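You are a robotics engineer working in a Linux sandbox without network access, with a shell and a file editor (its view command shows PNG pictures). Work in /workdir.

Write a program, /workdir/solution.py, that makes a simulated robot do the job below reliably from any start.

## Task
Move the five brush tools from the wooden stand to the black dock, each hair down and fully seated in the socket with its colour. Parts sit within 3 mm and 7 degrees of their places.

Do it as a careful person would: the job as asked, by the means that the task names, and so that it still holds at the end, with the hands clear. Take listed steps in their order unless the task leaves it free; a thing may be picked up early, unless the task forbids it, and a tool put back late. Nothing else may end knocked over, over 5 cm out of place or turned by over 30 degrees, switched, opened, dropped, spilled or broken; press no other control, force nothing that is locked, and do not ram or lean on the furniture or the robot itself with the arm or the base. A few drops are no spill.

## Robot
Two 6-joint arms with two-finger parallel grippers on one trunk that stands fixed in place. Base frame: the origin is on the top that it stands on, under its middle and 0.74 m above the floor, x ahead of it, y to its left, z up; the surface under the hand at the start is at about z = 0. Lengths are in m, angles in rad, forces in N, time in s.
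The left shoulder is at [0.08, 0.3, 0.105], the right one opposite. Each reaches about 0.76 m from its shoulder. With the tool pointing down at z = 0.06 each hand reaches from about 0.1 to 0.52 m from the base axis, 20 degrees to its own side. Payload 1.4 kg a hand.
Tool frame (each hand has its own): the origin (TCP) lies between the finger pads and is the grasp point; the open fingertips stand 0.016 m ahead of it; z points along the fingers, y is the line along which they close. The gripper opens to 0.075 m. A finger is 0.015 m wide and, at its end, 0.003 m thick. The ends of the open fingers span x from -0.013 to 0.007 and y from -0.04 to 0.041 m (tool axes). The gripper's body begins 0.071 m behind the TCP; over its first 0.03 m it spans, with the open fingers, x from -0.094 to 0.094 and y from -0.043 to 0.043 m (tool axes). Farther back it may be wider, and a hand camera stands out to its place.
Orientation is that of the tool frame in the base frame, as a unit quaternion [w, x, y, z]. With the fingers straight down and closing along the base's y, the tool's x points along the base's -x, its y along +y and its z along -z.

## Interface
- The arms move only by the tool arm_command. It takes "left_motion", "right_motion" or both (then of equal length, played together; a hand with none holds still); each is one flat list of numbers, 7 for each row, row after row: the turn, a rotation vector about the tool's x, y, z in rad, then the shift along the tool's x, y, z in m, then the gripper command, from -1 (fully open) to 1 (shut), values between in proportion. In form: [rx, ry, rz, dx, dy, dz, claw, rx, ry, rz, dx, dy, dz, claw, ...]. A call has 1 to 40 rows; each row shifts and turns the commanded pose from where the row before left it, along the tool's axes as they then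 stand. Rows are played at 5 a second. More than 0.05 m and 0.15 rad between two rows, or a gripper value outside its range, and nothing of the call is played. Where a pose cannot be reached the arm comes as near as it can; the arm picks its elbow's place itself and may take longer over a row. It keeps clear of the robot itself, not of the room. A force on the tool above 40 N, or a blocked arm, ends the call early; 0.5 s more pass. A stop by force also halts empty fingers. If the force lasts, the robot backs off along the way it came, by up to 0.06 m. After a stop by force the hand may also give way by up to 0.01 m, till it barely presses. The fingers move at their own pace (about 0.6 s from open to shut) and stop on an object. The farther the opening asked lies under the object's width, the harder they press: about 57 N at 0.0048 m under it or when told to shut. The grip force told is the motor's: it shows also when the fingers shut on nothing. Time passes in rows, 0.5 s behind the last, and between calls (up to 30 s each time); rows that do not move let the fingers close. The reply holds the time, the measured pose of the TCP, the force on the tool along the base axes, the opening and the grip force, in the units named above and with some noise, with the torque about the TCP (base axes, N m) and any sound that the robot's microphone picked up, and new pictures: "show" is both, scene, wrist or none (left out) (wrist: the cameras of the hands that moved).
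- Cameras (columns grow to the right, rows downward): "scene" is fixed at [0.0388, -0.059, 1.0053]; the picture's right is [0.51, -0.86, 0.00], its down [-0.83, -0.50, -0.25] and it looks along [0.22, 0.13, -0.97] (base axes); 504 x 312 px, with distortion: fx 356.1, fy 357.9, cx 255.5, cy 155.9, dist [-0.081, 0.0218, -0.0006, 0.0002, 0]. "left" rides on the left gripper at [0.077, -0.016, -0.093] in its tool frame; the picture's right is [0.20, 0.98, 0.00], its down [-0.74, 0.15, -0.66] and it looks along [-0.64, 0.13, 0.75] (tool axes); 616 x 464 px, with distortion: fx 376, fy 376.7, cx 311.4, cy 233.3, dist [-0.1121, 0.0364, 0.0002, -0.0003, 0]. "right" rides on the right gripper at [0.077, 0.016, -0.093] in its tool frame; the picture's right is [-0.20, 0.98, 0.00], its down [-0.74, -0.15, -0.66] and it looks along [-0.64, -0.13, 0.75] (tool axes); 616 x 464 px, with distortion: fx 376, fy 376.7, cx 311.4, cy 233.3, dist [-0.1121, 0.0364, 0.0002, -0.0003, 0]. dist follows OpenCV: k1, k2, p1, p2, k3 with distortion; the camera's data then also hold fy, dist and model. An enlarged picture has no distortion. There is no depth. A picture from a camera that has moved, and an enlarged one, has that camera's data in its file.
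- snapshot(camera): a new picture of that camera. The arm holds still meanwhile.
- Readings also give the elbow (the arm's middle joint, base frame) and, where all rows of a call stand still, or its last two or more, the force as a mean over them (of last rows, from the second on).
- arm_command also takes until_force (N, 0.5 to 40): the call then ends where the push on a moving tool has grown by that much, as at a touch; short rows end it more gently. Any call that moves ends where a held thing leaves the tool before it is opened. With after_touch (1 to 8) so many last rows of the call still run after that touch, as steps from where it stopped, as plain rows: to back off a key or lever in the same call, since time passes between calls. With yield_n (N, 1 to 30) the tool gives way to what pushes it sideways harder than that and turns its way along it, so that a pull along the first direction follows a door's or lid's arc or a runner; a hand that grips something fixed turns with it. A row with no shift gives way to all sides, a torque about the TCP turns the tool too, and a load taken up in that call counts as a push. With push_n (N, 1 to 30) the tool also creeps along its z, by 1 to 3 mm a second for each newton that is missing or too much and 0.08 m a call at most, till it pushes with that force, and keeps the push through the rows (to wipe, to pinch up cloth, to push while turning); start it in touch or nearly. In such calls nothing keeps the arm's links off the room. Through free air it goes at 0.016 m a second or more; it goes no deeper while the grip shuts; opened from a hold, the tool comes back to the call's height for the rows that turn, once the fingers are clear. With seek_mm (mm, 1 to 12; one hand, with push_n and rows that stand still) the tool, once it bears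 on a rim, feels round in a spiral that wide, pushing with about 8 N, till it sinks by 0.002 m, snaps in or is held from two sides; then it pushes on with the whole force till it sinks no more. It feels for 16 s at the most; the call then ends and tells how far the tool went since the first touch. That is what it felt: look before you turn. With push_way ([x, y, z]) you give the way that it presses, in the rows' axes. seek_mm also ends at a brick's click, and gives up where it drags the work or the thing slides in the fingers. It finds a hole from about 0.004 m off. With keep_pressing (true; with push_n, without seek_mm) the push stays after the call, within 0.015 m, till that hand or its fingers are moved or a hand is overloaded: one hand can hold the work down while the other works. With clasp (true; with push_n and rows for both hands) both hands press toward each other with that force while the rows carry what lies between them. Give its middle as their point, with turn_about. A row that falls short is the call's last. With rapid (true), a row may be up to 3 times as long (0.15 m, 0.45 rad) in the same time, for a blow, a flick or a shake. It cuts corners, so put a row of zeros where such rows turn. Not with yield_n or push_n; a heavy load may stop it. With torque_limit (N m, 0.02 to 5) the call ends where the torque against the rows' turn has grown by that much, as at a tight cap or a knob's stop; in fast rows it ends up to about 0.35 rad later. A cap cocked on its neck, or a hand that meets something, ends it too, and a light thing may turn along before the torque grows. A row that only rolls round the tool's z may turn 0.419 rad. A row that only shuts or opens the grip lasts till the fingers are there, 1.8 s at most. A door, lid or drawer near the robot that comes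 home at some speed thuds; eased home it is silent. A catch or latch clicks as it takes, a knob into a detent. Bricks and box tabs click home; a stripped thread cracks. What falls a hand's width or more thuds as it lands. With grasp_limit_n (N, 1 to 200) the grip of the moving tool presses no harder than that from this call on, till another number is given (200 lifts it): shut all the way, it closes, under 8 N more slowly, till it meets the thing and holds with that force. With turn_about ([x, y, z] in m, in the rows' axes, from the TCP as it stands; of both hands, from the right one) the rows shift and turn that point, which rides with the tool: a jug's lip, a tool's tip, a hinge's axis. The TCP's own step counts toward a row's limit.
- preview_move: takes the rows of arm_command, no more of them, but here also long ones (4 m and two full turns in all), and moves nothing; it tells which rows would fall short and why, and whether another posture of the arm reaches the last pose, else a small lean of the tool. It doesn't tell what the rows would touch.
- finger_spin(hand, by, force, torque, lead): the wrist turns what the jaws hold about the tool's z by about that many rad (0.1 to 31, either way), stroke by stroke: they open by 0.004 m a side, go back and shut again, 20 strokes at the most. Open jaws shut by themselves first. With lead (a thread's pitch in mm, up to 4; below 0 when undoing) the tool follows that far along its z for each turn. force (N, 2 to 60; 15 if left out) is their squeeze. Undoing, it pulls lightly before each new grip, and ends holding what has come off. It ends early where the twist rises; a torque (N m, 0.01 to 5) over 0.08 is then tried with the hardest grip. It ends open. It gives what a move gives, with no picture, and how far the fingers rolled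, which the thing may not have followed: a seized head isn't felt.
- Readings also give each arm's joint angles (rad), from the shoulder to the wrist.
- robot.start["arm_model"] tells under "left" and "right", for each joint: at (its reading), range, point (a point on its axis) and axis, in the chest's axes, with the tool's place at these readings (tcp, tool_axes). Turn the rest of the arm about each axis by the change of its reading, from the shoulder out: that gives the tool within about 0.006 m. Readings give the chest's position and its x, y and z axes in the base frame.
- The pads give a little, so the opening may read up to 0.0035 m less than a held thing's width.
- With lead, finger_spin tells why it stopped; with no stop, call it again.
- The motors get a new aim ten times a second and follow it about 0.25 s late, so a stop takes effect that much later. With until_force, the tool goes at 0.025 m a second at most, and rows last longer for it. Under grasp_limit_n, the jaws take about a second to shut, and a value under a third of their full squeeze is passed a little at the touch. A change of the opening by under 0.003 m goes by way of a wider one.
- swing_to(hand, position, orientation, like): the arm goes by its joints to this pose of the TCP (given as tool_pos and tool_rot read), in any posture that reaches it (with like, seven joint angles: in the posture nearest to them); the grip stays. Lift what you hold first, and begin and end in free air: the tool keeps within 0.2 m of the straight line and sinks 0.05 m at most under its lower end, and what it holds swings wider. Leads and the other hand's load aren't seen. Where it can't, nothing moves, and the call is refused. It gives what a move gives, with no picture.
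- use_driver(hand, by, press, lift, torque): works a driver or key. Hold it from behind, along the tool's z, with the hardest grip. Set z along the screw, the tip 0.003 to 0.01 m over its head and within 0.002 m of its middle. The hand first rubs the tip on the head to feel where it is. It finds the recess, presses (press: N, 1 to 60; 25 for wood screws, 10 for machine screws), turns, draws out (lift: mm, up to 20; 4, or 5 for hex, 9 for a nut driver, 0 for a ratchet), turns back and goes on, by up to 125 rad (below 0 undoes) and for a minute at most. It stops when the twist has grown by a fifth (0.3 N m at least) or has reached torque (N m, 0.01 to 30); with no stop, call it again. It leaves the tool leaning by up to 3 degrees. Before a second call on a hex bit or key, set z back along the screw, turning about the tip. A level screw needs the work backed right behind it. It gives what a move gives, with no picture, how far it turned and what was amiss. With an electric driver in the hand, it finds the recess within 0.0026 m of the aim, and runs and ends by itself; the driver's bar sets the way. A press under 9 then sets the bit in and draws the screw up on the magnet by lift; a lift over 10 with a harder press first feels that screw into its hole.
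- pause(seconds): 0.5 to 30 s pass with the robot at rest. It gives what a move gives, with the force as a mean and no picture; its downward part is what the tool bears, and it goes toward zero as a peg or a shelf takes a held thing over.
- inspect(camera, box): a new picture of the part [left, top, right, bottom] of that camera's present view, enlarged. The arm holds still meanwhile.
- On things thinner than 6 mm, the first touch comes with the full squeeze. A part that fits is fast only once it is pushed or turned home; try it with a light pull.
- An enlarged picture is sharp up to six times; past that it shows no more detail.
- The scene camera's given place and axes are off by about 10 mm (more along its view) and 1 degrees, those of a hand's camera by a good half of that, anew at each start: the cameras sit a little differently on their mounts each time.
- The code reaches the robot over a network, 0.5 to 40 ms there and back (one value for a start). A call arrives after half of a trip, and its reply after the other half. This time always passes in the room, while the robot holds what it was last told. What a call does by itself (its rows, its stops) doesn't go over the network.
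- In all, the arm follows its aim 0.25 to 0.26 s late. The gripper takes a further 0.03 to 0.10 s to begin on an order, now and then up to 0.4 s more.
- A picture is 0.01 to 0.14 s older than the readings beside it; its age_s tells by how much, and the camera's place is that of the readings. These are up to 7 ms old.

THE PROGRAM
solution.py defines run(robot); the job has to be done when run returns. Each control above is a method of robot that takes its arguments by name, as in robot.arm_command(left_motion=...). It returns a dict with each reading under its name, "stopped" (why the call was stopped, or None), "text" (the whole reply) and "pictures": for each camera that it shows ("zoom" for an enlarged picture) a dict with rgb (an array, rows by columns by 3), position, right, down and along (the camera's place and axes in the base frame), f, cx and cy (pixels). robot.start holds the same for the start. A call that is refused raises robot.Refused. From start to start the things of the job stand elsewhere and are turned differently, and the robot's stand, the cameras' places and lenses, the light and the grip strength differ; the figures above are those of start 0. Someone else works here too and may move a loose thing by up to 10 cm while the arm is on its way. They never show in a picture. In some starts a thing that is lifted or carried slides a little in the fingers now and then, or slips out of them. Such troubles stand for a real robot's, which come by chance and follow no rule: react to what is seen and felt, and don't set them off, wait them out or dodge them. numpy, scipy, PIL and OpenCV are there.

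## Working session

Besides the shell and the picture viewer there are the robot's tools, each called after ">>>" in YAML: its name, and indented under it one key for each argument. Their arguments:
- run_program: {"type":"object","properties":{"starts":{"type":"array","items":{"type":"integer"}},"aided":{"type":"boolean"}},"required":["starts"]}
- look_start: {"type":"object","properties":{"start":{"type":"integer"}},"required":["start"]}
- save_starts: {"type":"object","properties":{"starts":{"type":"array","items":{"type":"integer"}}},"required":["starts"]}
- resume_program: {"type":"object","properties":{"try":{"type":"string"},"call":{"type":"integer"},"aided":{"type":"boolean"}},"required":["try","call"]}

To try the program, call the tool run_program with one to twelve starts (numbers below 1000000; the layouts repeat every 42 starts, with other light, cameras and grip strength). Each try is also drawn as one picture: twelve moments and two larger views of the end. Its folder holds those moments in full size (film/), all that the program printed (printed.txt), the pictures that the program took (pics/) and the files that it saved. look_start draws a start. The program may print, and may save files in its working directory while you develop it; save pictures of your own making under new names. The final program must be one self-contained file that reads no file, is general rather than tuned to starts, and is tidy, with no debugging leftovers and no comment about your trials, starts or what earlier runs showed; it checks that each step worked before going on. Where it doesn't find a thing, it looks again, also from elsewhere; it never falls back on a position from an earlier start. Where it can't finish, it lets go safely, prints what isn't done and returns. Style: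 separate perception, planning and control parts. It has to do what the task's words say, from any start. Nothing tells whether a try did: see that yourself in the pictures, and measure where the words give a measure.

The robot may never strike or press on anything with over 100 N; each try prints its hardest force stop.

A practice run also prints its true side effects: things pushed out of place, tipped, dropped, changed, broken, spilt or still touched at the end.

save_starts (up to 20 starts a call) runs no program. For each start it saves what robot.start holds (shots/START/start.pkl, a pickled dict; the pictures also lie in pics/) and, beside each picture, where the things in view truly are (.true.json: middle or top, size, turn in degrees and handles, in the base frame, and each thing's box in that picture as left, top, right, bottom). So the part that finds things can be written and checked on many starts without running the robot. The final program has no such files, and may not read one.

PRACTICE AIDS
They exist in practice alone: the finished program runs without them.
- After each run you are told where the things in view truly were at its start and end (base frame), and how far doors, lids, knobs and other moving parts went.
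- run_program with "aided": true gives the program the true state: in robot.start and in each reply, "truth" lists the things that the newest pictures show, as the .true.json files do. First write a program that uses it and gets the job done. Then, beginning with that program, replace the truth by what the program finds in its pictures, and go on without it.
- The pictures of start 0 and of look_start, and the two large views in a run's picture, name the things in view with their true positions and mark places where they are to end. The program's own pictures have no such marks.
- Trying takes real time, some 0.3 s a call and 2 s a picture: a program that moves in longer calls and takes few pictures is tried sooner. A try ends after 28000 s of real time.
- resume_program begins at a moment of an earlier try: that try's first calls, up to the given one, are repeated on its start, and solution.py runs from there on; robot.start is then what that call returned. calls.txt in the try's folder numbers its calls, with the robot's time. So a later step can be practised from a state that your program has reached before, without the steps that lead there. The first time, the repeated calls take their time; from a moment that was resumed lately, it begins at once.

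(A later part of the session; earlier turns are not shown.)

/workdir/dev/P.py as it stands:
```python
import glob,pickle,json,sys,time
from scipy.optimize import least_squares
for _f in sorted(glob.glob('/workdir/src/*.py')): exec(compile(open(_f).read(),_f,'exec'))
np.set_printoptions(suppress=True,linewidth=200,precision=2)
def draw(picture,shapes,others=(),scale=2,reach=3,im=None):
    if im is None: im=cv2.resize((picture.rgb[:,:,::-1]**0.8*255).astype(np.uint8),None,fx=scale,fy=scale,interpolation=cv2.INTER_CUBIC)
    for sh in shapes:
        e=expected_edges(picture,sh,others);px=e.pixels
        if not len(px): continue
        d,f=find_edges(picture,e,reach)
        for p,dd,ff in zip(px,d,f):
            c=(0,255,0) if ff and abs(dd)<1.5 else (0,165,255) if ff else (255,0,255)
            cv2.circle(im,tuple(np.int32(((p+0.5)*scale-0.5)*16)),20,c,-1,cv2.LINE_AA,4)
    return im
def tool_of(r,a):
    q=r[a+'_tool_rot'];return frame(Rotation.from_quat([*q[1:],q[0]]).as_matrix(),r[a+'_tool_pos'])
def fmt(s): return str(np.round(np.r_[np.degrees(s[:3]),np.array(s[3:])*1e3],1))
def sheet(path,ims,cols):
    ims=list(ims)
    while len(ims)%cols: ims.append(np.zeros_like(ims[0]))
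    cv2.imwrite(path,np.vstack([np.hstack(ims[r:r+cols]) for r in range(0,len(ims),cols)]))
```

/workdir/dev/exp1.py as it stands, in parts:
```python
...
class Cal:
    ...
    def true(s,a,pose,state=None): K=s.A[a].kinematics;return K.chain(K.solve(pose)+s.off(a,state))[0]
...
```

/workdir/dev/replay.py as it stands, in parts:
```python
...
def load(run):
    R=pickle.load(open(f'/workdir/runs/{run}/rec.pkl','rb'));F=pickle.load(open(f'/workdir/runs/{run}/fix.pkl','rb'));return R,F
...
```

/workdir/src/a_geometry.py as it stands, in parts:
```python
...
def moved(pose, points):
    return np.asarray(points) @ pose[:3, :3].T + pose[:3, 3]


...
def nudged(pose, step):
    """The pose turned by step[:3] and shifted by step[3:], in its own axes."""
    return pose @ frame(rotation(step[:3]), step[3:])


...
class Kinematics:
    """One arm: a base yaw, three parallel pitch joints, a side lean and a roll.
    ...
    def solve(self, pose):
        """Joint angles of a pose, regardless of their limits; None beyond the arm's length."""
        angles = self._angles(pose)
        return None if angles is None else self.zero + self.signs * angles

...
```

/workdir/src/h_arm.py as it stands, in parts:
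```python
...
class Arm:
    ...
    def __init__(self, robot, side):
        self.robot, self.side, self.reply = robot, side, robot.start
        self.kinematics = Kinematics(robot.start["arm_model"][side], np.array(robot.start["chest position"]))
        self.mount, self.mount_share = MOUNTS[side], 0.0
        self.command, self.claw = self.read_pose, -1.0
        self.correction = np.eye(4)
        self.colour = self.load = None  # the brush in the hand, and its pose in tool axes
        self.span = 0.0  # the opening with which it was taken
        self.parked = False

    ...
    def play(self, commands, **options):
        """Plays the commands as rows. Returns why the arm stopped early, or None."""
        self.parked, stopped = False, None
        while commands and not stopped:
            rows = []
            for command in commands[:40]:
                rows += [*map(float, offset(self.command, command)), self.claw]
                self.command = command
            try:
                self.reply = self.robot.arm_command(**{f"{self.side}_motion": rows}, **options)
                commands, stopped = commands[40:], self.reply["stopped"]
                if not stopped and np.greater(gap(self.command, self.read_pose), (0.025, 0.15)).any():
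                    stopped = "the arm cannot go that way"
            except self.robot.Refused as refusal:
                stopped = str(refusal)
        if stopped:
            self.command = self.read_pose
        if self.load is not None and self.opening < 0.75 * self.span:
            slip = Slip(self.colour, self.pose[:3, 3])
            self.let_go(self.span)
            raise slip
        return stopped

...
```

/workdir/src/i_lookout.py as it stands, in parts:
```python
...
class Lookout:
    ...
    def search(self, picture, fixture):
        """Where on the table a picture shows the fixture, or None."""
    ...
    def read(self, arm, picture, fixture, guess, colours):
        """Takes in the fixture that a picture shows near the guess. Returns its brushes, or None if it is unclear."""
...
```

```bash
cd /workdir/dev; cat > t20.py <<'E'
from P import *
np.set_printoptions(precision=3)
R=pickle.load(open('/workdir/runs/024_start18/rec.pkl','rb'));st=R[0][2]
K={a:Kinematics(st['arm_model'][a],np.array(st['chest position'])) for a in MOUNTS}
k=K['right'];print(k.points,k.axes,k.wrist,k.lengths,k.shoulder,k.tool,k.zero,k.signs,sep='\n')
def chain(k,j):
    pose=np.eye(4);out=[]
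    for i,(tw,t) in enumerate(zip(k.twists,j-k.rest)):
        out.append(moved(pose,k.points[i]));pose=pose@(np.eye(4)+np.sin(t)*tw+(1-np.cos(t))*(tw@tw))
    return np.array(out)
for n in (217,330,349,353,367,383):
    r=R[n][2];T=tool_of(r,'right');j=k.solve(T);print(n,r['stopped'],'\n',r['text'][:600].replace('\n',' | '));print('j',j,'tcp',T[:3,3],'z',T[:3,2],'x',T[:3,0]);print(chain(k,j)[2:].round(3).tolist(),'wrist',moved(T,k.wrist_in_tool))
E
python t20.py; grep -A12 "truly\|end" /workdir/runs/024_start18/printed.txt | head -5; python - <<'E'
import json,glob
print(open(glob.glob('/workdir/shots/18/pics/*scene*.true.json')[0]).read()[:1500])
E
```

```text
[[ 0.06  -0.3    0.064]
 [ 0.08  -0.3    0.105]
 [ 0.191 -0.299  0.344]
 [ 0.442 -0.299  0.371]
 [ 0.482 -0.298  0.297]
 [ 0.442 -0.299  0.262]]
[[ 0.     0.     1.   ]
 [-0.003  1.     0.   ]
 [-0.003  1.     0.   ]
 [-0.003  1.     0.   ]
 [-1.    -0.003 -0.001]
 [ 0.001  0.003 -1.   ]]
[ 0.442 -0.299  0.297]
[0.264 0.252 0.074]
(np.float64(0.020000249998437525), np.float64(0.1049))
[[-1.     0.003  0.001  0.398]
 [ 0.003  1.     0.003 -0.298]
 [-0.001  0.003 -1.     0.131]
 [ 0.     0.     0.     1.   ]]
[0.    1.571 0.239 1.331 1.571 0.   ]
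[ 1.  1.  1.  1. -1.  1.]
217 None 
 t: 581.9 | left_tool_pos: [0.1999, 0.4301, 0.2517] | left_tool_rot: [0.203, -0.319, 0.922, 0.086] | left_wrist_force: [0.6, -0.4, 0.7] | left_wrist_torque: [-0.05, 0.01, 0.01] | left_opening: 0.0749 | left_grip_force: 0.0 | left_joint angles: [-0.731, -0.4, 0.0, 1.627, 1.471, 1.574, -0.065] | left_elbow: [-0.0022, 0.245, 0.348] | right_tool_pos: [0.164, -0.3176, 0.0917] | right_tool_rot: [-0.122, -0.302, 0.934, -0.146] | right_wrist_force: [0.4, 0.3, 0.7] | right_wrist_torque: [-0.01, 0.01, 0.03] | right_opening: 0.048 | right_grip_force: 0.0 | right_joint angles: [0.374, -0.279, 0.0, 2.311, 1.377, 1.847, -0.216] | right_elb
j [ 0.372 -0.278  2.31   1.379  1.846 -0.216] tcp [ 0.164 -0.318  0.092] z [-0.14  -0.346 -0.928] x [-0.788 -0.529  0.316]
[[0.011, -0.319, 0.359], [0.24, -0.229, 0.303], [0.257, -0.223, 0.222], [0.217, -0.249, 0.199]] wrist [ 0.222 -0.237  0.232]
330 stopped in row 6 (right hand): the force on the tool changed by as much as was asked; the commanded pose now lies on the row's line, as far along as the tool got 
 t: 868.6 | left_tool_pos: [0.1996, 0.4288, 0.2536] | left_tool_rot: [0.2, -0.317, 0.923, 0.086] | left_wrist_force: [-0.5, 0.6, 0.5] | left_wrist_torque: [-0.03, -0.01, -0.02] | left_opening: 0.0749 | left_grip_force: 0.0 | left_joint angles: [-0.726, -0.394, 0.0, 1.613, 1.485, 1.574, -0.066] | left_elbow: [-0.001, 0.2459, 0.3489] | right_tool_pos: [0.2202, -0.4186, 0.0396] | right_tool_rot: [0.258, 0.664, 0.651, -0.264] | right_wrist_force: [-0.1, -1.5, -0.3] | right_wrist_torque: [-0.01, 0.01, -0.01] | right_opening: 0.0269 | right_grip_force: 55.4 | right_joint angles: [-0.223, -0.412, 0.0, 2.56, 0.808, 2.307, 1.293] | ri
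j [-0.222 -0.411  2.559  0.808  2.308  1.296] tcp [ 0.22  -0.419  0.04 ] z [-0.015 -0.686 -0.728] x [ 0.014  0.728 -0.686]
[[-0.024, -0.281, 0.347], [0.209, -0.333, 0.264], [0.26, -0.345, 0.198], [0.221, -0.361, 0.165]] wrist [ 0.222 -0.337  0.191]
349 None 
 t: 909.6 | left_tool_pos: [0.1995, 0.4288, 0.2536] | left_tool_rot: [0.2, -0.317, 0.923, 0.086] | left_wrist_force: [0.8, 0.5, 0.4] | left_wrist_torque: [-0.06, 0.03, -0.03] | left_opening: 0.0749 | left_grip_force: 0.1 | left_joint angles: [-0.726, -0.396, 0.0, 1.614, 1.484, 1.576, -0.066] | left_elbow: [-0.001, 0.2459, 0.3489] | right_tool_pos: [0.2121, -0.4362, 0.1527] | right_tool_rot: [-0.219, -0.657, 0.683, -0.231] | right_wrist_force: [0.0, -0.4, -1.3] | right_wrist_torque: [-0.02, 0.02, -0.03] | right_opening: 0.0272 | right_grip_force: 55.2 | right_joint angles: [-0.005, -0.469, 0.0, 2.311, 1.292, 2.218, -1.539] | r
j [-0.005 -0.47   2.31   1.292  2.219 -1.541] tcp [ 0.212 -0.436  0.153] z [ 0.004 -0.604 -0.797] x [-0.04  -0.797  0.603]
[[-0.04, -0.299, 0.34], [0.213, -0.301, 0.333], [0.253, -0.301, 0.259], [0.213, -0.322, 0.231]] wrist [ 0.213 -0.301  0.259]
353 stopped in row 6 (right hand): the arm was blocked (forearm on something outside); the commanded pose is now the measured one 
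 t: 917.7 | left_tool_pos: [0.1997, 0.4286, 0.2536] | left_tool_rot: [0.2, -0.317, 0.923, 0.086] | left_wrist_force: [0.3, 0.8, -0.3] | left_wrist_torque: [0.01, 0.0, -0.03] | left_opening: 0.0749 | left_grip_force: 0.1 | left_joint angles: [-0.724, -0.396, 0.0, 1.614, 1.484, 1.576, -0.066] | left_elbow: [-0.001, 0.2459, 0.3489] | right_tool_pos: [0.2238, -0.3693, 0.0498] | right_tool_rot: [-0.261, -0.648, 0.659, -0.279] | right_wrist_force: [-1.9, -1.2, 2.0] | right_wrist_torque: [-0.01, 0.0, 0.05] | right_opening: 0.0272 | right_grip_force: 55.5 | right_joint angles: [0.456, -0.01, 0.0, 2.531, 1.018, 2.269, -0.953] | right_
j [ 0.455 -0.011  2.529  1.017  2.268 -0.955] tcp [ 0.224 -0.369  0.05 ] z [ 0.018 -0.706 -0.708] x [-0.024 -0.708  0.705]
[[0.075, -0.292, 0.369], [0.248, -0.208, 0.205], [0.255, -0.205, 0.121], [0.223, -0.246, 0.112]] wrist [ 0.222 -0.221  0.137]
367 stopped in row 2 (right hand): the arm was blocked (forearm on something outside); the commanded pose is now the measured one 
 t: 953.4 | left_tool_pos: [0.1998, 0.4283, 0.2536] | left_tool_rot: [0.2, -0.316, 0.924, 0.086] | left_wrist_force: [0.1, 0.5, -0.2] | left_wrist_torque: [-0.03, -0.01, 0.0] | left_opening: 0.0749 | left_grip_force: 0.1 | left_joint angles: [-0.723, -0.396, 0.0, 1.614, 1.484, 1.576, -0.065] | left_elbow: [-0.001, 0.2459, 0.3489] | right_tool_pos: [0.2289, -0.355, 0.0317] | right_tool_rot: [0.225, 0.673, -0.652, 0.265] | right_wrist_force: [-2.0, -1.0, 2.1] | right_wrist_torque: [0.01, -0.01, 0.0] | right_opening: 0.04 | right_grip_force: 0.1 | right_joint angles: [0.501, -0.014, 0.0, 2.562, 0.916, 2.215, -0.995] | right_elbo
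j [ 0.5   -0.011  2.559  0.918  2.214 -0.994] tcp [ 0.229 -0.355  0.032] z [ 0.063 -0.649 -0.758] x [ 0.008 -0.759  0.651]
[[0.075, -0.292, 0.369], [0.239, -0.202, 0.199], [0.251, -0.196, 0.117], [0.22, -0.237, 0.102]] wrist [ 0.218 -0.214  0.129]
383 stopped in row 6 (right hand): the force on the tool changed by as much as was asked; the commanded pose now lies on the row's line, as far along as the tool got 
 t: 989.1 | left_tool_pos: [0.1999, 0.4283, 0.2536] | left_tool_rot: [0.201, -0.316, 0.923, 0.087] | left_wrist_force: [0.2, 0.7, -0.3] | left_wrist_torque: [0.04, 0.0, 0.0] | left_opening: 0.0749 | left_grip_force: 0.1 | left_joint angles: [-0.721, -0.396, 0.0, 1.614, 1.484, 1.576, -0.063] | left_elbow: [-0.0019, 0.246, 0.3489] | right_tool_pos: [0.2194, -0.3731, 0.0374] | right_tool_rot: [0.006, 0.713, 0.701, -0.023] | right_wrist_force: [-0.3, 0.1, -0.2] | right_wrist_torque: [0.01, 0.02, 0.01] | right_opening: 0.0269 | right_grip_force: 54.9 | right_joint angles: [-0.595, -0.237, 0.0, 2.382, 0.995, 1.618, 0.991] | right_e
j [-0.596 -0.237  2.38   0.996  1.618  0.992] tcp [ 0.219 -0.373  0.037] z [-0.024 -0.041 -0.999] x [ 0.016  0.999 -0.041]
[[0.025, -0.276, 0.362], [0.223, -0.41, 0.279], [0.255, -0.432, 0.206], [0.222, -0.412, 0.17]] wrist [ 0.223 -0.41   0.205]
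{"time_s": 0.0, "things": [{"name": "yellow brush tool", "centre": [0.302, 0.123, 0.071], "size": [0.036, 0.028, 0.104], "yaw": -73.0, "tilt": 0, "foot_top_z": [0.019, 0.123], "box": [224, 94, 238, 111]}, {"name": "blue brush tool", "centre": [0.207, 0.036, 0.071], "size": [0.036, 0.028, 0.104], "yaw": -158.0, "tilt": 0, "foot_top_z": [0.019, 0.123], "box": [209, 130, 225, 147]}, {"name": "red brush tool", "centre": [0.279, 0.052, 0.071], "size": [0.036, 0.028, 0.104], "yaw": -28.0, "tilt": 0, "foot_top_z": [0.019, 0.123], "box": [230, 116, 242, 131]}, {"name": "white brush tool", "centre": [0.23, 0.107, 0.071], "size": [0.036, 0.028, 0.104], "yaw": -128.0, "tilt": 0, "foot_top_z": [0.019, 0.123], "box": [207, 109, 219, 125]}, {"name": "green brush tool", "centre": [0.256, -0.02, 0.071], "size": [0.036, 0.028, 0.104], "yaw": -48.0, "tilt": 0, "foot_top_z": [0.019, 0.123], "box": [234, 138, 249, 153]}, {"name": "leaflet", "centre": [0.597, -0.26, 0.133], "size": [0.42, 0.193, 0.265], "yaw": -88.0, "tilt": 0, "foot_top_z": [0.0, 0.265], "box": [309, 62, 479, 240]}, {"name": "drying stand", "centre": [0.249, 0.062, 0.041], "size": [0.23, 0.12, 0.082], "yaw": -108.0, "tilt": 0, "foot_top_z": [0.0, 0.082], "box": [200, 93, 254, 176]}]}
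```

```bash
cd /workdir/dev; cat plantest.py; python - <<'E'
import json,glob,numpy as np,cv2
im=np.full((1000,1300,3),255,np.uint8)
def px(x,y): return (int(650-y*1000),int(900-x*1000))
cols={'leaflet':(200,0,200),'drying stand':(0,140,255)}
names=set()
for i in range(42):
    T={}
    for f in glob.glob(f'/workdir/shots/{i}/pics/*.true.json'):
        for t in json.load(open(f))['things']: T[t['name']]=t
    for n,t in T.items():
        names.add(n)
        if 'brush' in n: continue
        a=np.radians(t['yaw']);c,s=np.cos(a),np.sin(a);L,W=t['size'][0]/2,t['size'][1]/2
        P=[px(t['centre'][0]+c*u*L-s*v*W,t['centre'][1]+s*u*L+c*v*W) for u,v in((1,1),(1,-1),(-1,-1),(-1,1))]
        cv2.polylines(im,[np.array(P)],True,cols.get(n,(0,0,0) if 'dock' in n else (0,180,0)),1)
for y in(-.3,.3): cv2.circle(im,px(.06,y),50,(255,0,0),2)
cv2.circle(im,px(0,0),50,(255,0,0),2)
for x in np.arange(0,.8,.1): cv2.putText(im,'%.1f'%x,px(x,.64),0,.5,0)
for y in np.arange(-.6,.6,.1): cv2.putText(im,'%.1f'%y,px(-.08,y),0,.5,0)
cv2.imwrite('/workdir/tmp/lay.png',cv2.resize(im,None,fx=.7,fy=.7,interpolation=cv2.INTER_AREA));print(names)
E
```

```text
from P import *
s=pickle.load(open('/workdir/shots/0/start.pkl','rb'))
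D=pickle.load(open('/workdir/tmp/dock0.pkl','rb'))
def truth(i): return {x['name'].split()[0]:x for f in glob.glob(f'/workdir/shots/{i}/pics/*.true.json') for x in json.load(open(f))['things']}
def world_of(i,shift=(0,0,0)):
    K={a:Kinematics(s['arm_model'][a],np.array(s['chest position'])) for a in('left','right')}
    for k in K.values(): k.calibrate(np.r_[np.radians([0,0,-0.5,-2,0,0]),np.zeros(6)])
    d=truth(i);w=World(K);w.labels=list(COLOURS);t=d['drying']
    w.put('stand',upright([t['centre'][0]+shift[0],t['centre'][1]+shift[1],0],np.radians(t['yaw'])+shift[2]));w.put('dock',upright([D[i][1],D[i][2],0],-math.pi/2))
    for k,(c,y) in enumerate(zip(['yellow','red','green','white','blue'],[35,80,60,-20,-50])): w.seats[c]=Seat('stand',k,np.radians(y))
    return w,d
def leaf_dist(d,pts):
    l=d['leaflet'];p=moved(inverse(upright([*l['centre'][:2],0],np.radians(l['yaw']))),pts)
    n=np.array([0.265,0.0965]);n/=np.linalg.norm(n);a=(np.abs(p[:,1])-0.0965)*n[0]+p[:,2]*n[1];b=np.abs(p[:,0])-0.21
    return np.hypot(np.maximum(np.maximum(a,p[:,2]-0.265),0),np.maximum(b,0))
if __name__=='__main__':
  for i in range(int(sys.argv[1]),int(sys.argv[2])):
    w,d=world_of(i);out=[];t0=time.time();near=9
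    for _ in range(15):
        m=Planner(w,MOUNTS,[]).next_move()
        if m is None: break
        src=w.seats[m.colour]
        for se in(src,m.target):
            mid,r=hand_spheres(MOUNTS[m.side],0.05);near=min(near,(leaf_dist(d,moved(w.seat_pose(se)@m.grip,mid))-r).min())
        w.seats[m.colour]=m.target;out.append('%s%s%d%s%s'%(m.colour[0],m.side[0].upper(),round(np.degrees(math.acos(-m.grip[2,2]))),'|-'[grip_across(m.grip)],'' if w.is_home(m.colour) else '@turn' if m.target[:2]==src[:2] else '>'+m.target.fixture[0]+str(m.target.index)))
    print(i,'OK' if all(map(w.is_home,COLOURS)) else 'FAIL',len(out),' '.join(out),'leaf %.3f'%near,'%.0fs'%(time.time()-t0),flush=True)
{'leaflet', 'green brush tool', 'drying stand', 'yellow brush tool', 'white brush tool', 'blue brush tool', 'red brush tool'}
```

View /workdir/tmp/lay.png

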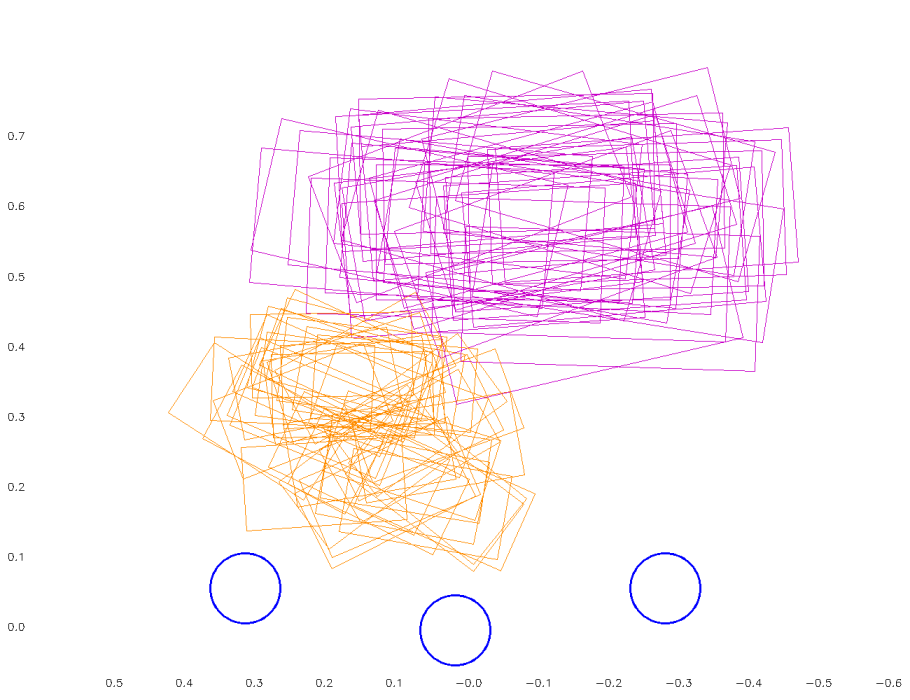

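```bash
cd /workdir/dev; cat > t21.py <<'E'
from P import *
np.set_printoptions(precision=3)
import re
for run in sorted(glob.glob('/workdir/runs/0[12][0-9]_*/rec.pkl')):
    if not re.search('runs/(015|02)',run): continue
    R=pickle.load(open(run,'rb'));st=R[0][2]
    K={a:Kinematics(st['arm_model'][a],np.array(st['chest position'])) for a in MOUNTS}
    for n,(name,k,r) in enumerate(R):
        if name!='arm_command': continue
        L=[l for l in r['text'].split('\n') if 'reach' in l or 'meet' in l or 'short' in l]
        if L:
            a='left' if 'left_motion' in k else 'right';T=tool_of(r,a)
            print(run.split('/')[3],n,a[0],len(k[a+'_motion'])//7,'j',K[a].solve(T).round(2),T[:3,3],' / '.join(L).replace('out of reach, approached as far as the arm can','OOR')[:230])
E
python t21.py | head -50
```

```text
020_start11 98 r 32 j [ 1.98 -0.18  2.03  1.49  2.17 -0.9 ] [ 0.108 -0.104  0.173] right hand OOR: row 7 (row 7: the arm would meet the robot's body; short by 0.004 m and 0.052 rad)
020_start11 100 r 17 j [ 1.98 -0.18  2.03  1.49  2.17 -0.9 ] [ 0.108 -0.103  0.173] right hand OOR: row 1 (row 1: the arm would meet the robot's body; short by 0.01 m and 0.122 rad)
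020_start11 101 r 16 j [ 1.93 -0.19  2.01  1.45  2.14 -0.93] [ 0.113 -0.098  0.173] right hand OOR: row 2 (row 2: the arm would meet the robot's body; short by 0.01 m and 0.07 rad)
020_start11 102 r 15 j [ 1.93 -0.19  2.01  1.45  2.14 -0.93] [ 0.113 -0.098  0.173] right hand OOR: row 1 (row 1: the arm would meet the robot's body; short by 0.01 m and 0.087 rad)
020_start11 103 r 15 j [ 1.93 -0.19  2.01  1.45  2.14 -0.93] [ 0.113 -0.098  0.173] right hand OOR: row 1 (row 1: the arm would meet the robot's body; short by 0.01 m and 0.087 rad)
020_start11 104 r 15 j [ 1.93 -0.19  2.01  1.45  2.14 -0.93] [ 0.113 -0.098  0.173] right hand OOR: row 1 (row 1: the arm would meet the robot's body; short by 0.01 m and 0.087 rad)
020_start11 105 r 15 j [ 1.93 -0.19  2.01  1.45  2.14 -0.93] [ 0.113 -0.098  0.173] right hand OOR: row 1 (row 1: the arm would meet the robot's body; short by 0.01 m and 0.087 rad)
020_start3 131 r 40 j [ 1.74  0.63  1.1   1.48  2.23 -1.37] [0.125 0.124 0.16 ] right hand OOR: row 40 (row 40: the arm would meet the other arm; short by 0.008 m and 0.035 rad)
024_start18 217 r 40 j [ 0.37 -0.28  2.31  1.38  1.85 -0.22] [ 0.164 -0.318  0.092] right hand OOR: row 32 (row 32: the arm would meet the robot's body; short by 0.005 m and 0.017 rad)
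024_start20 109 l 3 j [ 0.41 -0.2   2.14  1.43  1.53  0.34] [0.164 0.23  0.106] left hand OOR: row 1 (row 1: joint 4 at its end (1 is at the shoulder); short by 0.009 m and 0.0 rad)
024_start20 110 l 27 j [ 0.41 -0.22  2.13  1.44  1.5   0.32] [0.163 0.229 0.113] left hand OOR: row 2 (row 2: joint 4 at its end (1 is at the shoulder); short by 0.01 m and 0.052 rad)
024_start20 111 l 4 j [ 0.41 -0.22  2.13  1.45  1.5   0.32] [0.163 0.229 0.114] left hand OOR: row 1 (row 1: joint 4 at its end (1 is at the shoulder); short by 0.011 m and 0.0 rad)
024_start20 112 l 27 j [ 0.4  -0.24  2.11  1.52  1.46  0.3 ] [0.15  0.228 0.127] left hand OOR: row 2 (row 2: joint 4 at its end (1 is at the shoulder); short by 0.01 m and 0.052 rad)
024_start20 113 l 1 j [ 0.38 -0.29  2.11  1.53  1.44  0.28] [0.146 0.229 0.132] left hand OOR: row 1 (row 1: joint 4 at its end (1 is at the shoulder); short by 0.008 m and 0.052 rad)
024_start33 276 r 8 j [ 0.95 -0.45  2.02  1.53  1.58  0.35] [ 0.118 -0.195  0.161] right hand OOR: row 8 (row 8: joint 4 at its end (1 is at the shoulder); short by 0.005 m and 0.017 rad)
```

```bash
cd /workdir/dev; cat > t22.py <<'E'
from P import *
np.set_printoptions(precision=3)
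def show(run,ns):
    R=pickle.load(open(f'/workdir/runs/{run}/rec.pkl','rb'));st=R[0][2]
    K={a:Kinematics(st['arm_model'][a],np.array(st['chest position'])) for a in MOUNTS}
    for n in ns:
        name,k,r=R[n]
        if name!='arm_command': print(n,name);continue
        a='left' if 'left_motion' in k else 'right';T=tool_of(r,a);rows=np.array(k[a+'_motion']).reshape(-1,7)
        prev=[x for x in R[:n] if x[0]!='snapshot'][-1][2];C=tool_of(prev,a)
        for row in rows: C=nudged(C,row[:6])
        L=[l for l in r['text'].split('\n') if not l.startswith(('left_','right_','chest','t:'))]
        print(n,a[0],len(rows),'t %.1f'%(r['t']-prev['t']),'j',K[a].solve(T).round(2),T[:3,3],'prev+rows',C[:3,3],K[a].solve(C).round(2),'\n   ',r['stopped'],L)
show('024_start20',range(106,115));show('024_start18',[217,218,348,349,350]);show('024_start20',[130,131,132])
E
python t22.py | cut -c1-420
```

```text
106 l 3 t 1.3 j [ 0.41 -0.06  2.42  1.13  1.49  0.35] [0.141 0.234 0.026] prev+rows [0.14  0.234 0.027] [ 0.41 -0.07  2.42  1.13  1.49  0.35] 
    None ["left joints allow a turn about the tool's z of: [0.175, -1.396]"]
107 l 1 t 0.8 j [ 0.41 -0.06  2.42  1.13  1.49  0.35] [0.141 0.234 0.026] prev+rows [0.141 0.234 0.027] [ 0.42 -0.06  2.42  1.13  1.49  0.35] 
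    None ["left joints allow a turn about the tool's z of: [0.175, -1.396]"]
108 l 7 t 2.4 j [ 0.41 -0.2   2.15  1.42  1.53  0.34] [0.164 0.231 0.104] prev+rows [0.141 0.234 0.116] [ 0.41 -0.19  2.15  1.53  1.49  0.34] 
    None ["left joints allow a turn about the tool's z of: [1.222, -0.175]"]
109 l 3 t 0.8 j [ 0.41 -0.2   2.14  1.43  1.53  0.34] [0.164 0.23  0.106] prev+rows [0.161 0.233 0.138] [ 0.39 -0.27  2.05  1.53  1.51  0.32] 
    None ['left hand out of reach, approached as far as the arm can: row 1 (row 1: joint 4 at its end (1 is at the shoulder); short by 0.009 m and 0.0 rad)', "left joints allow a turn about the tool's z of: [1.047, 0.0]"]
110 l 27 t 2.4 j [ 0.41 -0.22  2.13  1.44  1.5   0.32] [0.163 0.229 0.113] prev+rows [ 0.264 -0.074  0.199] [1.41 0.29 1.5  0.92 2.79 1.14] 
    None ['left hand out of reach, approached as far as the arm can: row 2 (row 2: joint 4 at its end (1 is at the shoulder); short by 0.01 m and 0.052 rad)', "left joints allow a turn about the tool's z of: [1.047, -0.175]"]
111 l 4 t 0.7 j [ 0.41 -0.22  2.13  1.45  1.5   0.32] [0.163 0.229 0.114] prev+rows [0.155 0.235 0.148] [ 0.34 -0.38  2.06  1.54  1.46  0.25] 
    None ['left hand out of reach, approached as far as the arm can: row 1 (row 1: joint 4 at its end (1 is at the shoulder); short by 0.011 m and 0.0 rad)', "left joints allow a turn about the tool's z of: [1.047, -0.175]"]
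112 l 27 t 2.4 j [ 0.4  -0.24  2.11  1.52  1.46  0.3 ] [0.15  0.228 0.127] prev+rows [ 0.264 -0.074  0.199] [1.41 0.29 1.5  0.92 2.79 1.14] 
    None ['left hand out of reach, approached as far as the arm can: row 2 (row 2: joint 4 at its end (1 is at the shoulder); short by 0.01 m and 0.052 rad)', "left joints allow a turn about the tool's z of: [1.047, -0.175]"]
113 l 1 t 0.7 j [ 0.38 -0.29  2.11  1.53  1.44  0.28] [0.146 0.229 0.132] prev+rows [0.145 0.232 0.138] [ 0.35 -0.35  2.11  1.53  1.43  0.24] 
    None ['left hand out of reach, approached as far as the arm can: row 1 (row 1: joint 4 at its end (1 is at the shoulder); short by 0.008 m and 0.052 rad)', "left joints allow a turn about the tool's z of: [1.047, -0.175]"]
114 l 24 t 6.8 j [-0.33  0.06  1.81  1.41  0.44 -1.63] [0.353 0.261 0.171] prev+rows [0.356 0.26  0.172] [-0.33  0.06  1.81  1.4   0.43 -1.62] 
    None ["left joints allow a turn about the tool's z of: [0.349, -3.84]"]
217 r 40 t 8.3 j [ 0.37 -0.28  2.31  1.38  1.85 -0.22] [ 0.164 -0.318  0.092] prev+rows [ 0.172 -0.317  0.085] [ 0.68 -0.15  2.38  1.38  1.97 -0.48] 
    None ["right hand out of reach, approached as far as the arm can: row 32 (row 32: the arm would meet the robot's body; short by 0.005 m and 0.017 rad)", "right joints allow a turn about the tool's z of: [0.0, -1.047]"]
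218 r 3 t 1.2 j [ 0.37 -0.3   2.18  1.53  1.85 -0.22] [ 0.165 -0.318  0.128] prev+rows [ 0.164 -0.318  0.129] [ 0.37 -0.3   2.18  1.53  1.85 -0.22] 
    None ["right joints allow a turn about the tool's z of: [1.047, 0.0]"]
348 r 1 t 0.7 j [ 0.14 -0.16  2.68  0.76  2.37 -1.39] [ 0.217 -0.429  0.044] prev+rows [ 0.216 -0.429  0.044] [ 0.14 -0.15  2.68  0.77  2.37 -1.39] 
    None ["right joints allow a turn about the tool's z of: [3.84, -0.524]"]
349 r 11 t 2.8 j [-0.01 -0.47  2.31  1.29  2.22 -1.54] [ 0.212 -0.436  0.153] prev+rows [ 0.216 -0.429  0.182] [ 0.14 -0.4   2.26  1.44  2.37 -1.38] 
    None ["right joints allow a turn about the tool's z of: [4.014, -0.349]"]
350 r 4 t 1.3 j [-0.01 -0.46  2.18  1.41  2.22 -1.54] [ 0.212 -0.437  0.183] prev+rows [ 0.212 -0.436  0.184] [-0.   -0.47  2.18  1.42  2.22 -1.54] 
    None ["right joints allow a turn about the tool's z of: [4.014, -0.349]"]
130 l 3 t 1.3 j [-0.34  0.18  2.16  0.97  0.24 -1.68] [0.359 0.246 0.083] prev+rows [0.36  0.243 0.088] [-0.34  0.19  2.16  0.98  0.19 -1.68] 
    None ["left joints allow a turn about the tool's z of: [0.349, -4.014]"]
131 l 4 t 1.4 j [-0.33  0.08  2.09  1.04  0.4  -1.58] [0.354 0.257 0.1  ] prev+rows [0.358 0.251 0.122] [-0.35  0.08  2.07  1.1   0.28 -1.61] 
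    None ["left joints allow a turn about the tool's z of: [0.349, -3.84]"]
132 l 5 t 1.5 j [-0.33  0.03  1.91  1.27  0.41 -1.57] [0.355 0.257 0.157] prev+rows [0.354 0.257 0.157] [-0.33  0.02  1.92  1.27  0.4  -1.57] 
    None ["left joints allow a turn about the tool's z of: [0.349, -3.84]"]
```

```bash
cd /workdir; grep -E "^\[(3[34][0-9]|350) " runs/024_start18/dbg.txt | grep -E "play|STOP|settled" | cut -c1-170; echo;  grep -E "^\[(9[5-9]|10[0-9]|12[2-9]|13[0-2]) " runs/024_start20/dbg.txt | grep -E "play|STOP|settled" | cut -c1-170
```

```text
[330 869] STOPPED stopped in row 6 (right hand): the force on the tool changed by as much as was asked; the commanded pose now lies on the row's line, as far along as the
[330 869]     play r 6 z 0.0353 lag [0. 0. 0. 0. 0. 0.] [-0.1, -1.5, -0.3] 0.0269 {'until_force': 15.0}
[331 869]     play r 1 z 0.0353 lag [0.  0.5 0.1 0.1 0.4 0. ] [-0.1, -0.7, 0.6] 0.0269 
[332 871]     play r 3 z 0.0349 lag [ 0.2  0.7 -0.1 -0.2  0.8 -0.4] [-0.5, -0.7, -1.5] 0.0451 
[333 873]     play r 10 z 0.1635 lag [-0.1  0.9  0.2  0.  -1.1 -0.7] [-1.2, 0.6, -1.3] 0.0451 
[334 880]     play r 24 z 0.2719 lag [-0.5 -0.7  0.7  1.4 -3.2 -0.1] [0.6, -0.2, -0.1] 0.0749 
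[336 887]     play r 23 z 0.2017 lag [-0.2  0.9  0.4  0.8 -1.  -0.4] [-0.2, -0.1, -0.1] 0.0749 
[338 897]     play r 35 z 0.0890 lag [ 0.3 -0.9  0.1  2.4  1.5  3.3] [0.1, 0.6, 1.6] 0.04 
[340 900]     play r 3 z 0.0543 lag [ 0.  -1.1  0.1  1.8  1.9  0.9] [-0.3, 0.4, -0.4] 0.04 {'until_force': 15.0}
[341 901]     play r 1 z 0.0541 lag [-0.2 -1.6  0.3  1.9  2.1  1.3] [0.0, 0.6, 0.2] 0.04 
[342 901]     play r 1 z 0.0524 lag [-0.1 -1.7  0.1  0.6  1.3  0.1] [0.0, 0.2, 0.0] 0.04 
[342 901]   settled [-1.  -0.5 -0.8] 0.4
[344 903]     play r 2 z 0.0391 lag [-0.   2.6 -1.1 -0.1 -3.7 12.3] [0.4, 2.3, 10.1] 0.04 {'until_force': 15.0}
[345 904]     play r 1 z 0.0386 lag [-0.4  5.7 -2.8 -0.3 -8.2 20.2] [0.8, 4.9, 19.2] 0.04 
[346 905]     play r 1 z 0.0382 lag [0. 0. 0. 0. 0. 0.] [1.3, 3.5, 22.8] 0.04 
[346 905]   settled [-0.1 -6.1 11.4] 3.9
[347 906]     play r 3 z 0.0385 lag [-0.6  0.5 -0.3 -2.  -0.4  0.3] [-0.8, 0.7, 21.7] 0.0272 
[348 907]     play r 1 z 0.0385 lag [-0.   0.4 -0.  -1.2 -0.3 -0.2] [-0.6, 1.9, 21.3] 0.0272 {'until_force': 15.0}
[349 910]     play r 11 z 0.1470 lag [0. 0. 0. 0. 0. 0.] [0.0, -0.4, -1.3] 0.0272 
[350 911]     play r 4 z 0.1778 lag [-0.1 -0.1  0.1  0.1 -0.5 -0.9] [-0.4, 0.8, 0.6] 0.0272 

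[96 209]     play l 3 z 0.1877 lag [ 0.2 -0.2  0.1 -0.7  0.2 -0.7] [0.0, -1.3, 0.4] 0.075 
[99 220]     play l 42 z 0.2042 lag [-0.1  0.  -0.  -0.7 -0.6 -0.7] [-0.5, 0.5, -0.4] 0.075 
[101 229]     play l 34 z 0.0969 lag [ 0.3 -0.3 -0.2 -1.5  0.6 -0.9] [0.9, -0.1, 0.3] 0.048 
[103 232]     play l 3 z 0.0571 lag [-0.  -0.4 -0.1 -0.5  0.4  0.3] [-0.9, 0.4, 0.8] 0.048 {'until_force': 15.0}
[103 232]   settled [-0.5  0.4  0.4] 0.4
[105 234]     play l 2 z 0.0264 lag [-0.2 -0.4 -0.1  0.   0.2  1.1] [0.6, 0.0, 0.2] 0.048 {'until_force': 15.0}
[105 234]   settled [0.1 0.1 1.2] 0.5
[106 235]     play l 3 z 0.0259 lag [-0.2 -0.2 -0.1  0.2 -0.1  0.6] [0.1, -0.5, -0.2] 0.035 
[107 236]     play l 1 z 0.0259 lag [-0.  -0.   0.  -0.   0.  -0.1] [0.3, 0.4, 0.6] 0.035 {'until_force': 15.0}
[108 238]     play l 7 z 0.1041 lag [0. 0. 0. 0. 0. 0.] [3.4, -1.4, -2.8] 0.035 
[109 239]     play l 3 z 0.1060 lag [0. 0. 0. 0. 0. 0.] [3.5, -0.4, -2.1] 0.035 
[123 262]     play l 1 z 0.1172 lag [-0.3 -1.8 -0.3  1.  -1.5  3.6] [0.9, -8.4, 7.1] 0.0352 
[124 263]     play l 1 z 0.1117 lag [-0.8 -0.8 -0.4  0.6  0.2  0.6] [2.1, -9.4, 6.5] 0.0352 
[125 264]     play l 1 z 0.1121 lag [-0.9 -0.1 -1.   0.9  0.8 -0.2] [1.5, -6.2, 6.4] 0.0352 
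[126 264]     play l 1 z 0.1115 lag [-1.   0.4 -0.9  0.8  1.5 -1.8] [1.4, -5.6, 6.4] 0.0352 
[127 265]     play l 1 z 0.1114 lag [-1.   0.7 -0.7  0.6  2.3 -3.4] [1.1, -5.7, 6.1] 0.0352 
[127 265]   settled [-0.2  1.3 -2.2] 0.5
[128 267]     play l 5 z 0.0954 lag [-1.4  0.5 -1.8 -0.8  5.5 -0.2] [-0.2, -3.7, 9.4] 0.0352 {'until_force': 15.0}
[129 267]     play l 1 z 0.0960 lag [-1.2 -0.  -1.7 -0.6  4.4  0.5] [0.8, -3.1, 8.0] 0.035 
[130 269]     play l 3 z 0.0909 lag [-1.1  2.4 -1.  -2.1  7.4 -4.5] [-2.2, -3.3, 8.6] 0.0468 
[131 270]     play l 4 z 0.1068 lag [0. 0. 0. 0. 0. 0.] [-1.7, -0.3, -0.3] 0.047 
[132 272]     play l 5 z 0.1640 lag [ 0.   0.1  0.   1.1  0.6 -0.1] [-0.6, -0.7, -0.7] 0.047 
```

```bash
cd /workdir; ls runs/024_start18/pics | awk -F_ '$1>=334 && $1<=368' | grep png | tr '\n' ' '; cd dev; python - <<'E'
from P import *
R=pickle.load(open('/workdir/runs/024_start18/rec.pkl','rb'))
ims=[R[n][2]['pictures']['right']['rgb'][:,:,::-1] for n in (335,337,339,343)]
sheet('/workdir/tmp/a.jpg',[cv2.resize(i,None,fx=.8,fy=.8) for i in ims],2)
print(pickle.load(open('/workdir/tmp/dock0.pkl','rb'))[18])
E
```

```text
343_left.png 346_left.png 348_left.png 352_right.png 354_right.png 356_right.png 358_right.png 360_right.png 363_right.png 366_right.png 368_right.png (np.float32(2.5318866), np.float64(0.3250000000000002), np.float64(-0.3059999999999997), np.float64(-90.0))
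```

View /workdir/tmp/a.jpg

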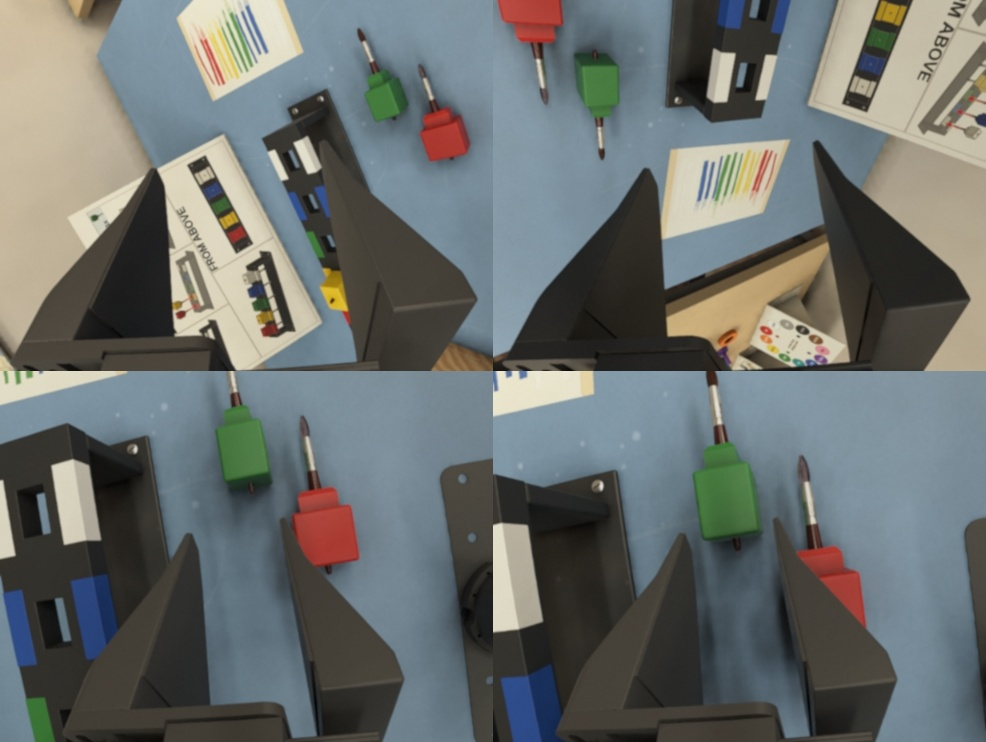

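```bash
cd /workdir/dev; cat ed.py; cat exp_drop.py 2>/dev/null; ls; python - <<'E'
from P import *
for f in sorted(glob.glob('/workdir/runs/016*/drops.pkl')):
    O=pickle.load(open(f,'rb'));seen={}
    for o in O:
        t=[t for t in o['all'] if t['name'].startswith(o['colour'])]
        if t: seen[o['colour']]=(t[0]['centre'],t[0]['tilt'])
    print(f.split('/')[3],seen)
print(O[0].keys(),t)
E
```

```text
def sub(f,a,b):
    f='/workdir/src/'+f;s=open(f).read();assert s.count(a)==1,(f,a,s.count(a));open(f,'w').write(s.replace(a,b))
def between(f,a,b,new):
    f='/workdir/src/'+f;s=open(f).read();i=s.index(a);j=len(s) if b is None else s.index(b,i+1);open(f,'w').write(s[:i]+new+s[j:])
"""Practice only: lets brushes go along the carry path and photographs where they land."""
import dbg,P
from P import *
def work(robot):
    job=P.Job(robot);L=job.lookout;w=job.world;out=[]
    for f in('stand','dock'): L.survey(f)
    rng=np.random.default_rng(int(abs(w.state[24])*1e5))
    for k in range(5):
        try:
            m=P.Planner(w,{s:a.mount for s,a in job.arms.items()},[]).next_move()
            if m is None: break
            arm=L.take(m.side);job.pick(arm,m.colour,m.grip)
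            end=before_seat(arm.kinematics,w.seat_pose(m.target),inverse(arm.load),HOVER+0.004,w.boxes(m.target.fixture))
            start,arm.correction=arm.pose,np.eye(4);way=air_way(arm.kinematics,start,end,arm.tip);n=rng.integers(1,len(way)+1)
            arm.follow(way[:n]);tip=moved(arm.pose,arm.tip);arm.colour=arm.load=None;arm.work_fingers(0.05);arm.play([arm.command]*5)
            pts=np.array([(tip[0]+x,tip[1]+y,0.02) for x in(-.1,-.05,0,.05,.1) for y in(-.1,-.05,0,.05,.1)])
            for c in range(3):
                side='left' if tip[1]>0 else 'right';a=job.arms[side];p=L.look_at(side,pts,c)
                if p is None: continue
                r=dbg.REC[-1][2];tr=[t for t in r.get('truth',[]) if t['name'].startswith(m.colour)]
                out.append(dict(colour=m.colour,tip=tip,data=r['pictures'][side],tool=a.pose,mount=a.mount,op=a.opening,truth=tr,all=r.get('truth'),seats=dict(w.seats),state=w.state.copy(),n=dbg.CUR['n']))
                cv2.imwrite('d%d_%d.jpg'%(k,c),r['pictures'][side]['rgb'][:,:,::-1])
            tr=[t for o in out if o['colour']==m.colour for t in o['truth']]
            print(m.colour,'%d/%d'%(n,len(way)),np.round(tip,2),*([tr[-1]['centre'],tr[-1]['tilt'],tr[-1]['foot_top_z']] if tr else ['unseen']))
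        except P.Setback as e: print(e);job.withdraw()
    pickle.dump(out,open('drops.pkl','wb'))
def run(robot):
    P.run=work;dbg.run(robot)
P.py
__pycache__
build.py
cams.py
camstat.py
coarse0.py
coarse1.py
colstat.py
dbg.py
dimfit.py
dims0.py
ed.py
errfit.py
exp1.py
exp_drop.py
exp_rescue.py
feas.py
fingers0.py
fingers1.py
fingers2.py
grid.py
heldset.py
kin.py
lab.py
lay.py
meas1.py
mkset.py
mont.py
plantest.py
rel.py
replay.py
rescuetest.py
solution_dev.py
solution_rescue.py
story.sh
survey.py
t1.py
t10.py
t11.py
t12.py
t13.py
t14.py
t15.py
t2.py
t20.py
t21.py
t22.py
t3.py
t4.py
t5.py
t6.py
t7.py
t8.py
t9.py
vp.py
vp2.py
016_start11 {'yellow': ([0.465, -0.095, 0.014], 90), 'blue': ([0.17, -0.001, 0.014], 90), 'red': ([0.345, -0.109, 0.014], 90), 'green': ([0.151, -0.053, 0.014], 90), 'white': ([0.252, 0.12, 0.1], 90)}
016_start13 {'yellow': ([0.342, 0.066, 0.014], 90), 'red': ([0.415, -0.033, 0.014], 90), 'green': ([0.161, -0.183, 0.014], 90), 'white': ([0.186, -0.255, 0.018], 90), 'blue': ([0.154, -0.356, 0.014], 90)}
016_start16 {'yellow': ([0.227, 0.273, 0.014], 90), 'red': ([0.461, -0.007, 0.022], 90), 'white': ([0.214, 0.279, 0.019], 91), 'blue': ([0.589, -0.278, 0.014], 90), 'green': ([0.421, 0.025, 0.018], 90)}
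016_start17 {'green': ([0.275, -0.193, 0.051], 9), 'white': ([0.085, 0.156, 0.014], 90), 'yellow': ([0.322, -0.057, 0.091], 49), 'red': ([0.395, 0.05, 0.092], 56), 'blue': ([0.308, -0.266, 0.018], 90)}
016_start20 {'yellow': ([0.186, -0.323, 0.014], 90), 'white': ([0.083, -0.105, 0.014], 90), 'red': ([0.147, 0.159, 0.018], 90), 'green': ([0.458, -0.059, 0.018], 90), 'blue': ([0.08, 0.108, 0.014], 90)}
016_start23 {'yellow': ([0.121, 0.024, 0.014], 90), 'red': ([0.36, 0.198, 0.014], 90), 'green': ([0.275, -0.14, 0.048], 157), 'white': ([0.488, 0.088, 0.014], 90), 'blue': ([0.227, -0.494, 0.018], 90)}
dict_keys(['colour', 'tip', 'data', 'tool', 'mount', 'op', 'truth', 'all', 'seats', 'state', 'n']) [{'name': 'blue brush tool', 'centre': [0.227, -0.494, 0.018], 'size': [0.036, 0.028, 0.104], 'yaw': 172.0, 'tilt': 90, 'foot_top_z': [0.0, 0.036]}]
```

```bash
cd /workdir/dev; cat > t23.py <<'E'
from P import *
import re
np.set_printoptions(precision=3)
allr=[];lags=[]
for run in sorted(glob.glob('/workdir/runs/0[12][0-9]_*/rec.pkl')):
    if not re.search('runs/(014|015|024)',run): continue
    R=pickle.load(open(run,'rb'));rs=[]
    for n,(name,k,r) in enumerate(R):
        if name!='arm_command': continue
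        a='left' if 'left_motion' in k else 'right';T=tool_of(r,a);c=moved(T,MOUNTS[a][:3,3]);rs.append((round(float(np.hypot(c[0]-.06,abs(c[1])-.3)),3),round(float(c[2]),2),n))
    L=[]
    lines=open(run.replace('rec.pkl','dbg.txt')).read().split('\n')
    for a,b in zip(lines,lines[1:]):
        if 'settled' in b and 'lag' in a:
            v=np.array(a.split('lag [')[1].split(']')[0].split(),float);L.append((np.linalg.norm(v[3:]),np.linalg.norm(v[:3])))
    L=np.array(L);print(run.split('/')[3],sorted(rs)[:3],'lag',np.percentile(L[:,0],[50,90,100]).round(1),np.percentile(L[:,1],[50,90,100]).round(1))
E
python t23.py
```

```text
014_start4 [(0.039, 0.29, 128), (0.04, 0.29, 142), (0.04, 0.29, 273)] lag [ 1.5  7.7 28.3] [0.3 2.1 4.9]
015_start1 [(0.067, 0.24, 69), (0.082, 0.3, 1), (0.082, 0.3, 6)] lag [2.1 3.2 3.4] [0.3 0.5 0.5]
015_start10 [(0.074, 0.3, 40), (0.075, 0.3, 116), (0.075, 0.3, 162)] lag [1.7 2.6 3.7] [0.3 0.4 0.5]Traceback (most recent call last):
  File "/workdir/dev/t23.py", line 16, in <module>
    L=np.array(L);print(run.split('/')[3],sorted(rs)[:3],'lag',np.percentile(L[:,0],[50,90,100]).round(1),np.percentile(L[:,1],[50,90,100]).round(1))
                                                                             ~^^^^^
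IndexError: too many indices for array: array is 1-dimensional, but 2 were indexed
```

```bash
cd /workdir/dev; sed -i 's/    L=np.array(L);/    L=np.array(L+[(0,0)]);/' t23.py; python t23.py | tail -13; python - <<'E'
from P import *
R=pickle.load(open('/workdir/runs/024_start20/rec.pkl','rb'))
for n in (101,105,108,109,113):
    T=tool_of(R[n][2],'left');c=moved(T,MOUNTS['left'][:3,3]);print(n,c*1e3,np.hypot(c[0]-.06,c[1]-.3),R[n][2]['left_elbow'])
E
```

```text
015_start10 [(0.074, 0.3, 40), (0.075, 0.3, 116), (0.075, 0.3, 162)] lag [1.6 2.6 3.7] [0.3 0.4 0.5]
015_start11 [(0.061, 0.3, 9), (0.082, 0.3, 1), (0.085, 0.3, 10)] lag [0. 0. 0.] [0. 0. 0.]
015_start12 [(0.081, 0.3, 31), (0.081, 0.3, 129), (0.082, 0.3, 156)] lag [1.7 2.2 3.6] [0.3 0.4 0.8]
015_start14 [(0.07, 0.3, 149), (0.071, 0.3, 59), (0.073, 0.3, 152)] lag [1.3 2.4 3. ] [0.3 0.4 0.5]
015_start7 [(0.019, 0.27, 28), (0.065, 0.3, 78), (0.07, 0.3, 29)] lag [1.9 3.2 4.5] [0.3 0.5 0.6]
015_start8 [(0.074, 0.3, 129), (0.08, 0.3, 33), (0.081, 0.3, 1)] lag [1.4 2.5 3.5] [0.3 0.5 0.6]
015_start9 [(0.077, 0.3, 19), (0.079, 0.3, 6), (0.079, 0.3, 13)] lag [2.  2.5 5.3] [0.3 0.5 0.5]
024_start11 [(0.057, 0.24, 278), (0.063, 0.24, 204), (0.066, 0.3, 45)] lag [1.6 2.7 3.5] [0.4 0.6 0.9]
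024_start18 [(0.048, 0.2, 217), (0.049, 0.24, 218), (0.078, 0.3, 34)] lag [1.4 2.5 3.4] [0.3 0.6 1.7]
024_start20 [(0.075, 0.3, 59), (0.075, 0.3, 77), (0.076, 0.3, 71)] lag [1.5 3.3 4.7] [0.5 1.1 1.4]
024_start27 [(0.078, 0.3, 6), (0.082, 0.3, 1), (0.083, 0.3, 7)] lag [ 2.4  3.5 20.6] [0.3 0.5 4.7]
024_start33 [(0.055, 0.24, 88), (0.055, 0.24, 121), (0.056, 0.24, 109)] lag [2.2 4.5 6.9] [0.5 0.8 1. ]
024_start5 [(0.064, 0.3, 699), (0.068, 0.3, 32), (0.073, 0.3, 68)] lag [1.8 2.9 3.9] [0.4 0.6 0.9]
101 [126.07 212.12 210.81] 0.10994532055809653 [0.061, 0.3001, 0.368]
105 [ 97.84 215.41 140.11] 0.09266520791120529 [0.0621, 0.299, 0.368]
108 [108.87 214.09 212.35] 0.09883731155091852 [0.0307, 0.3119, 0.3642]
109 [108.87 213.81 214.34] 0.09907904223651992 [0.0321, 0.3119, 0.3641]
113 [ 91.9  224.98 240.98] 0.08151783653944612 [0.0069, 0.3209, 0.358]
```

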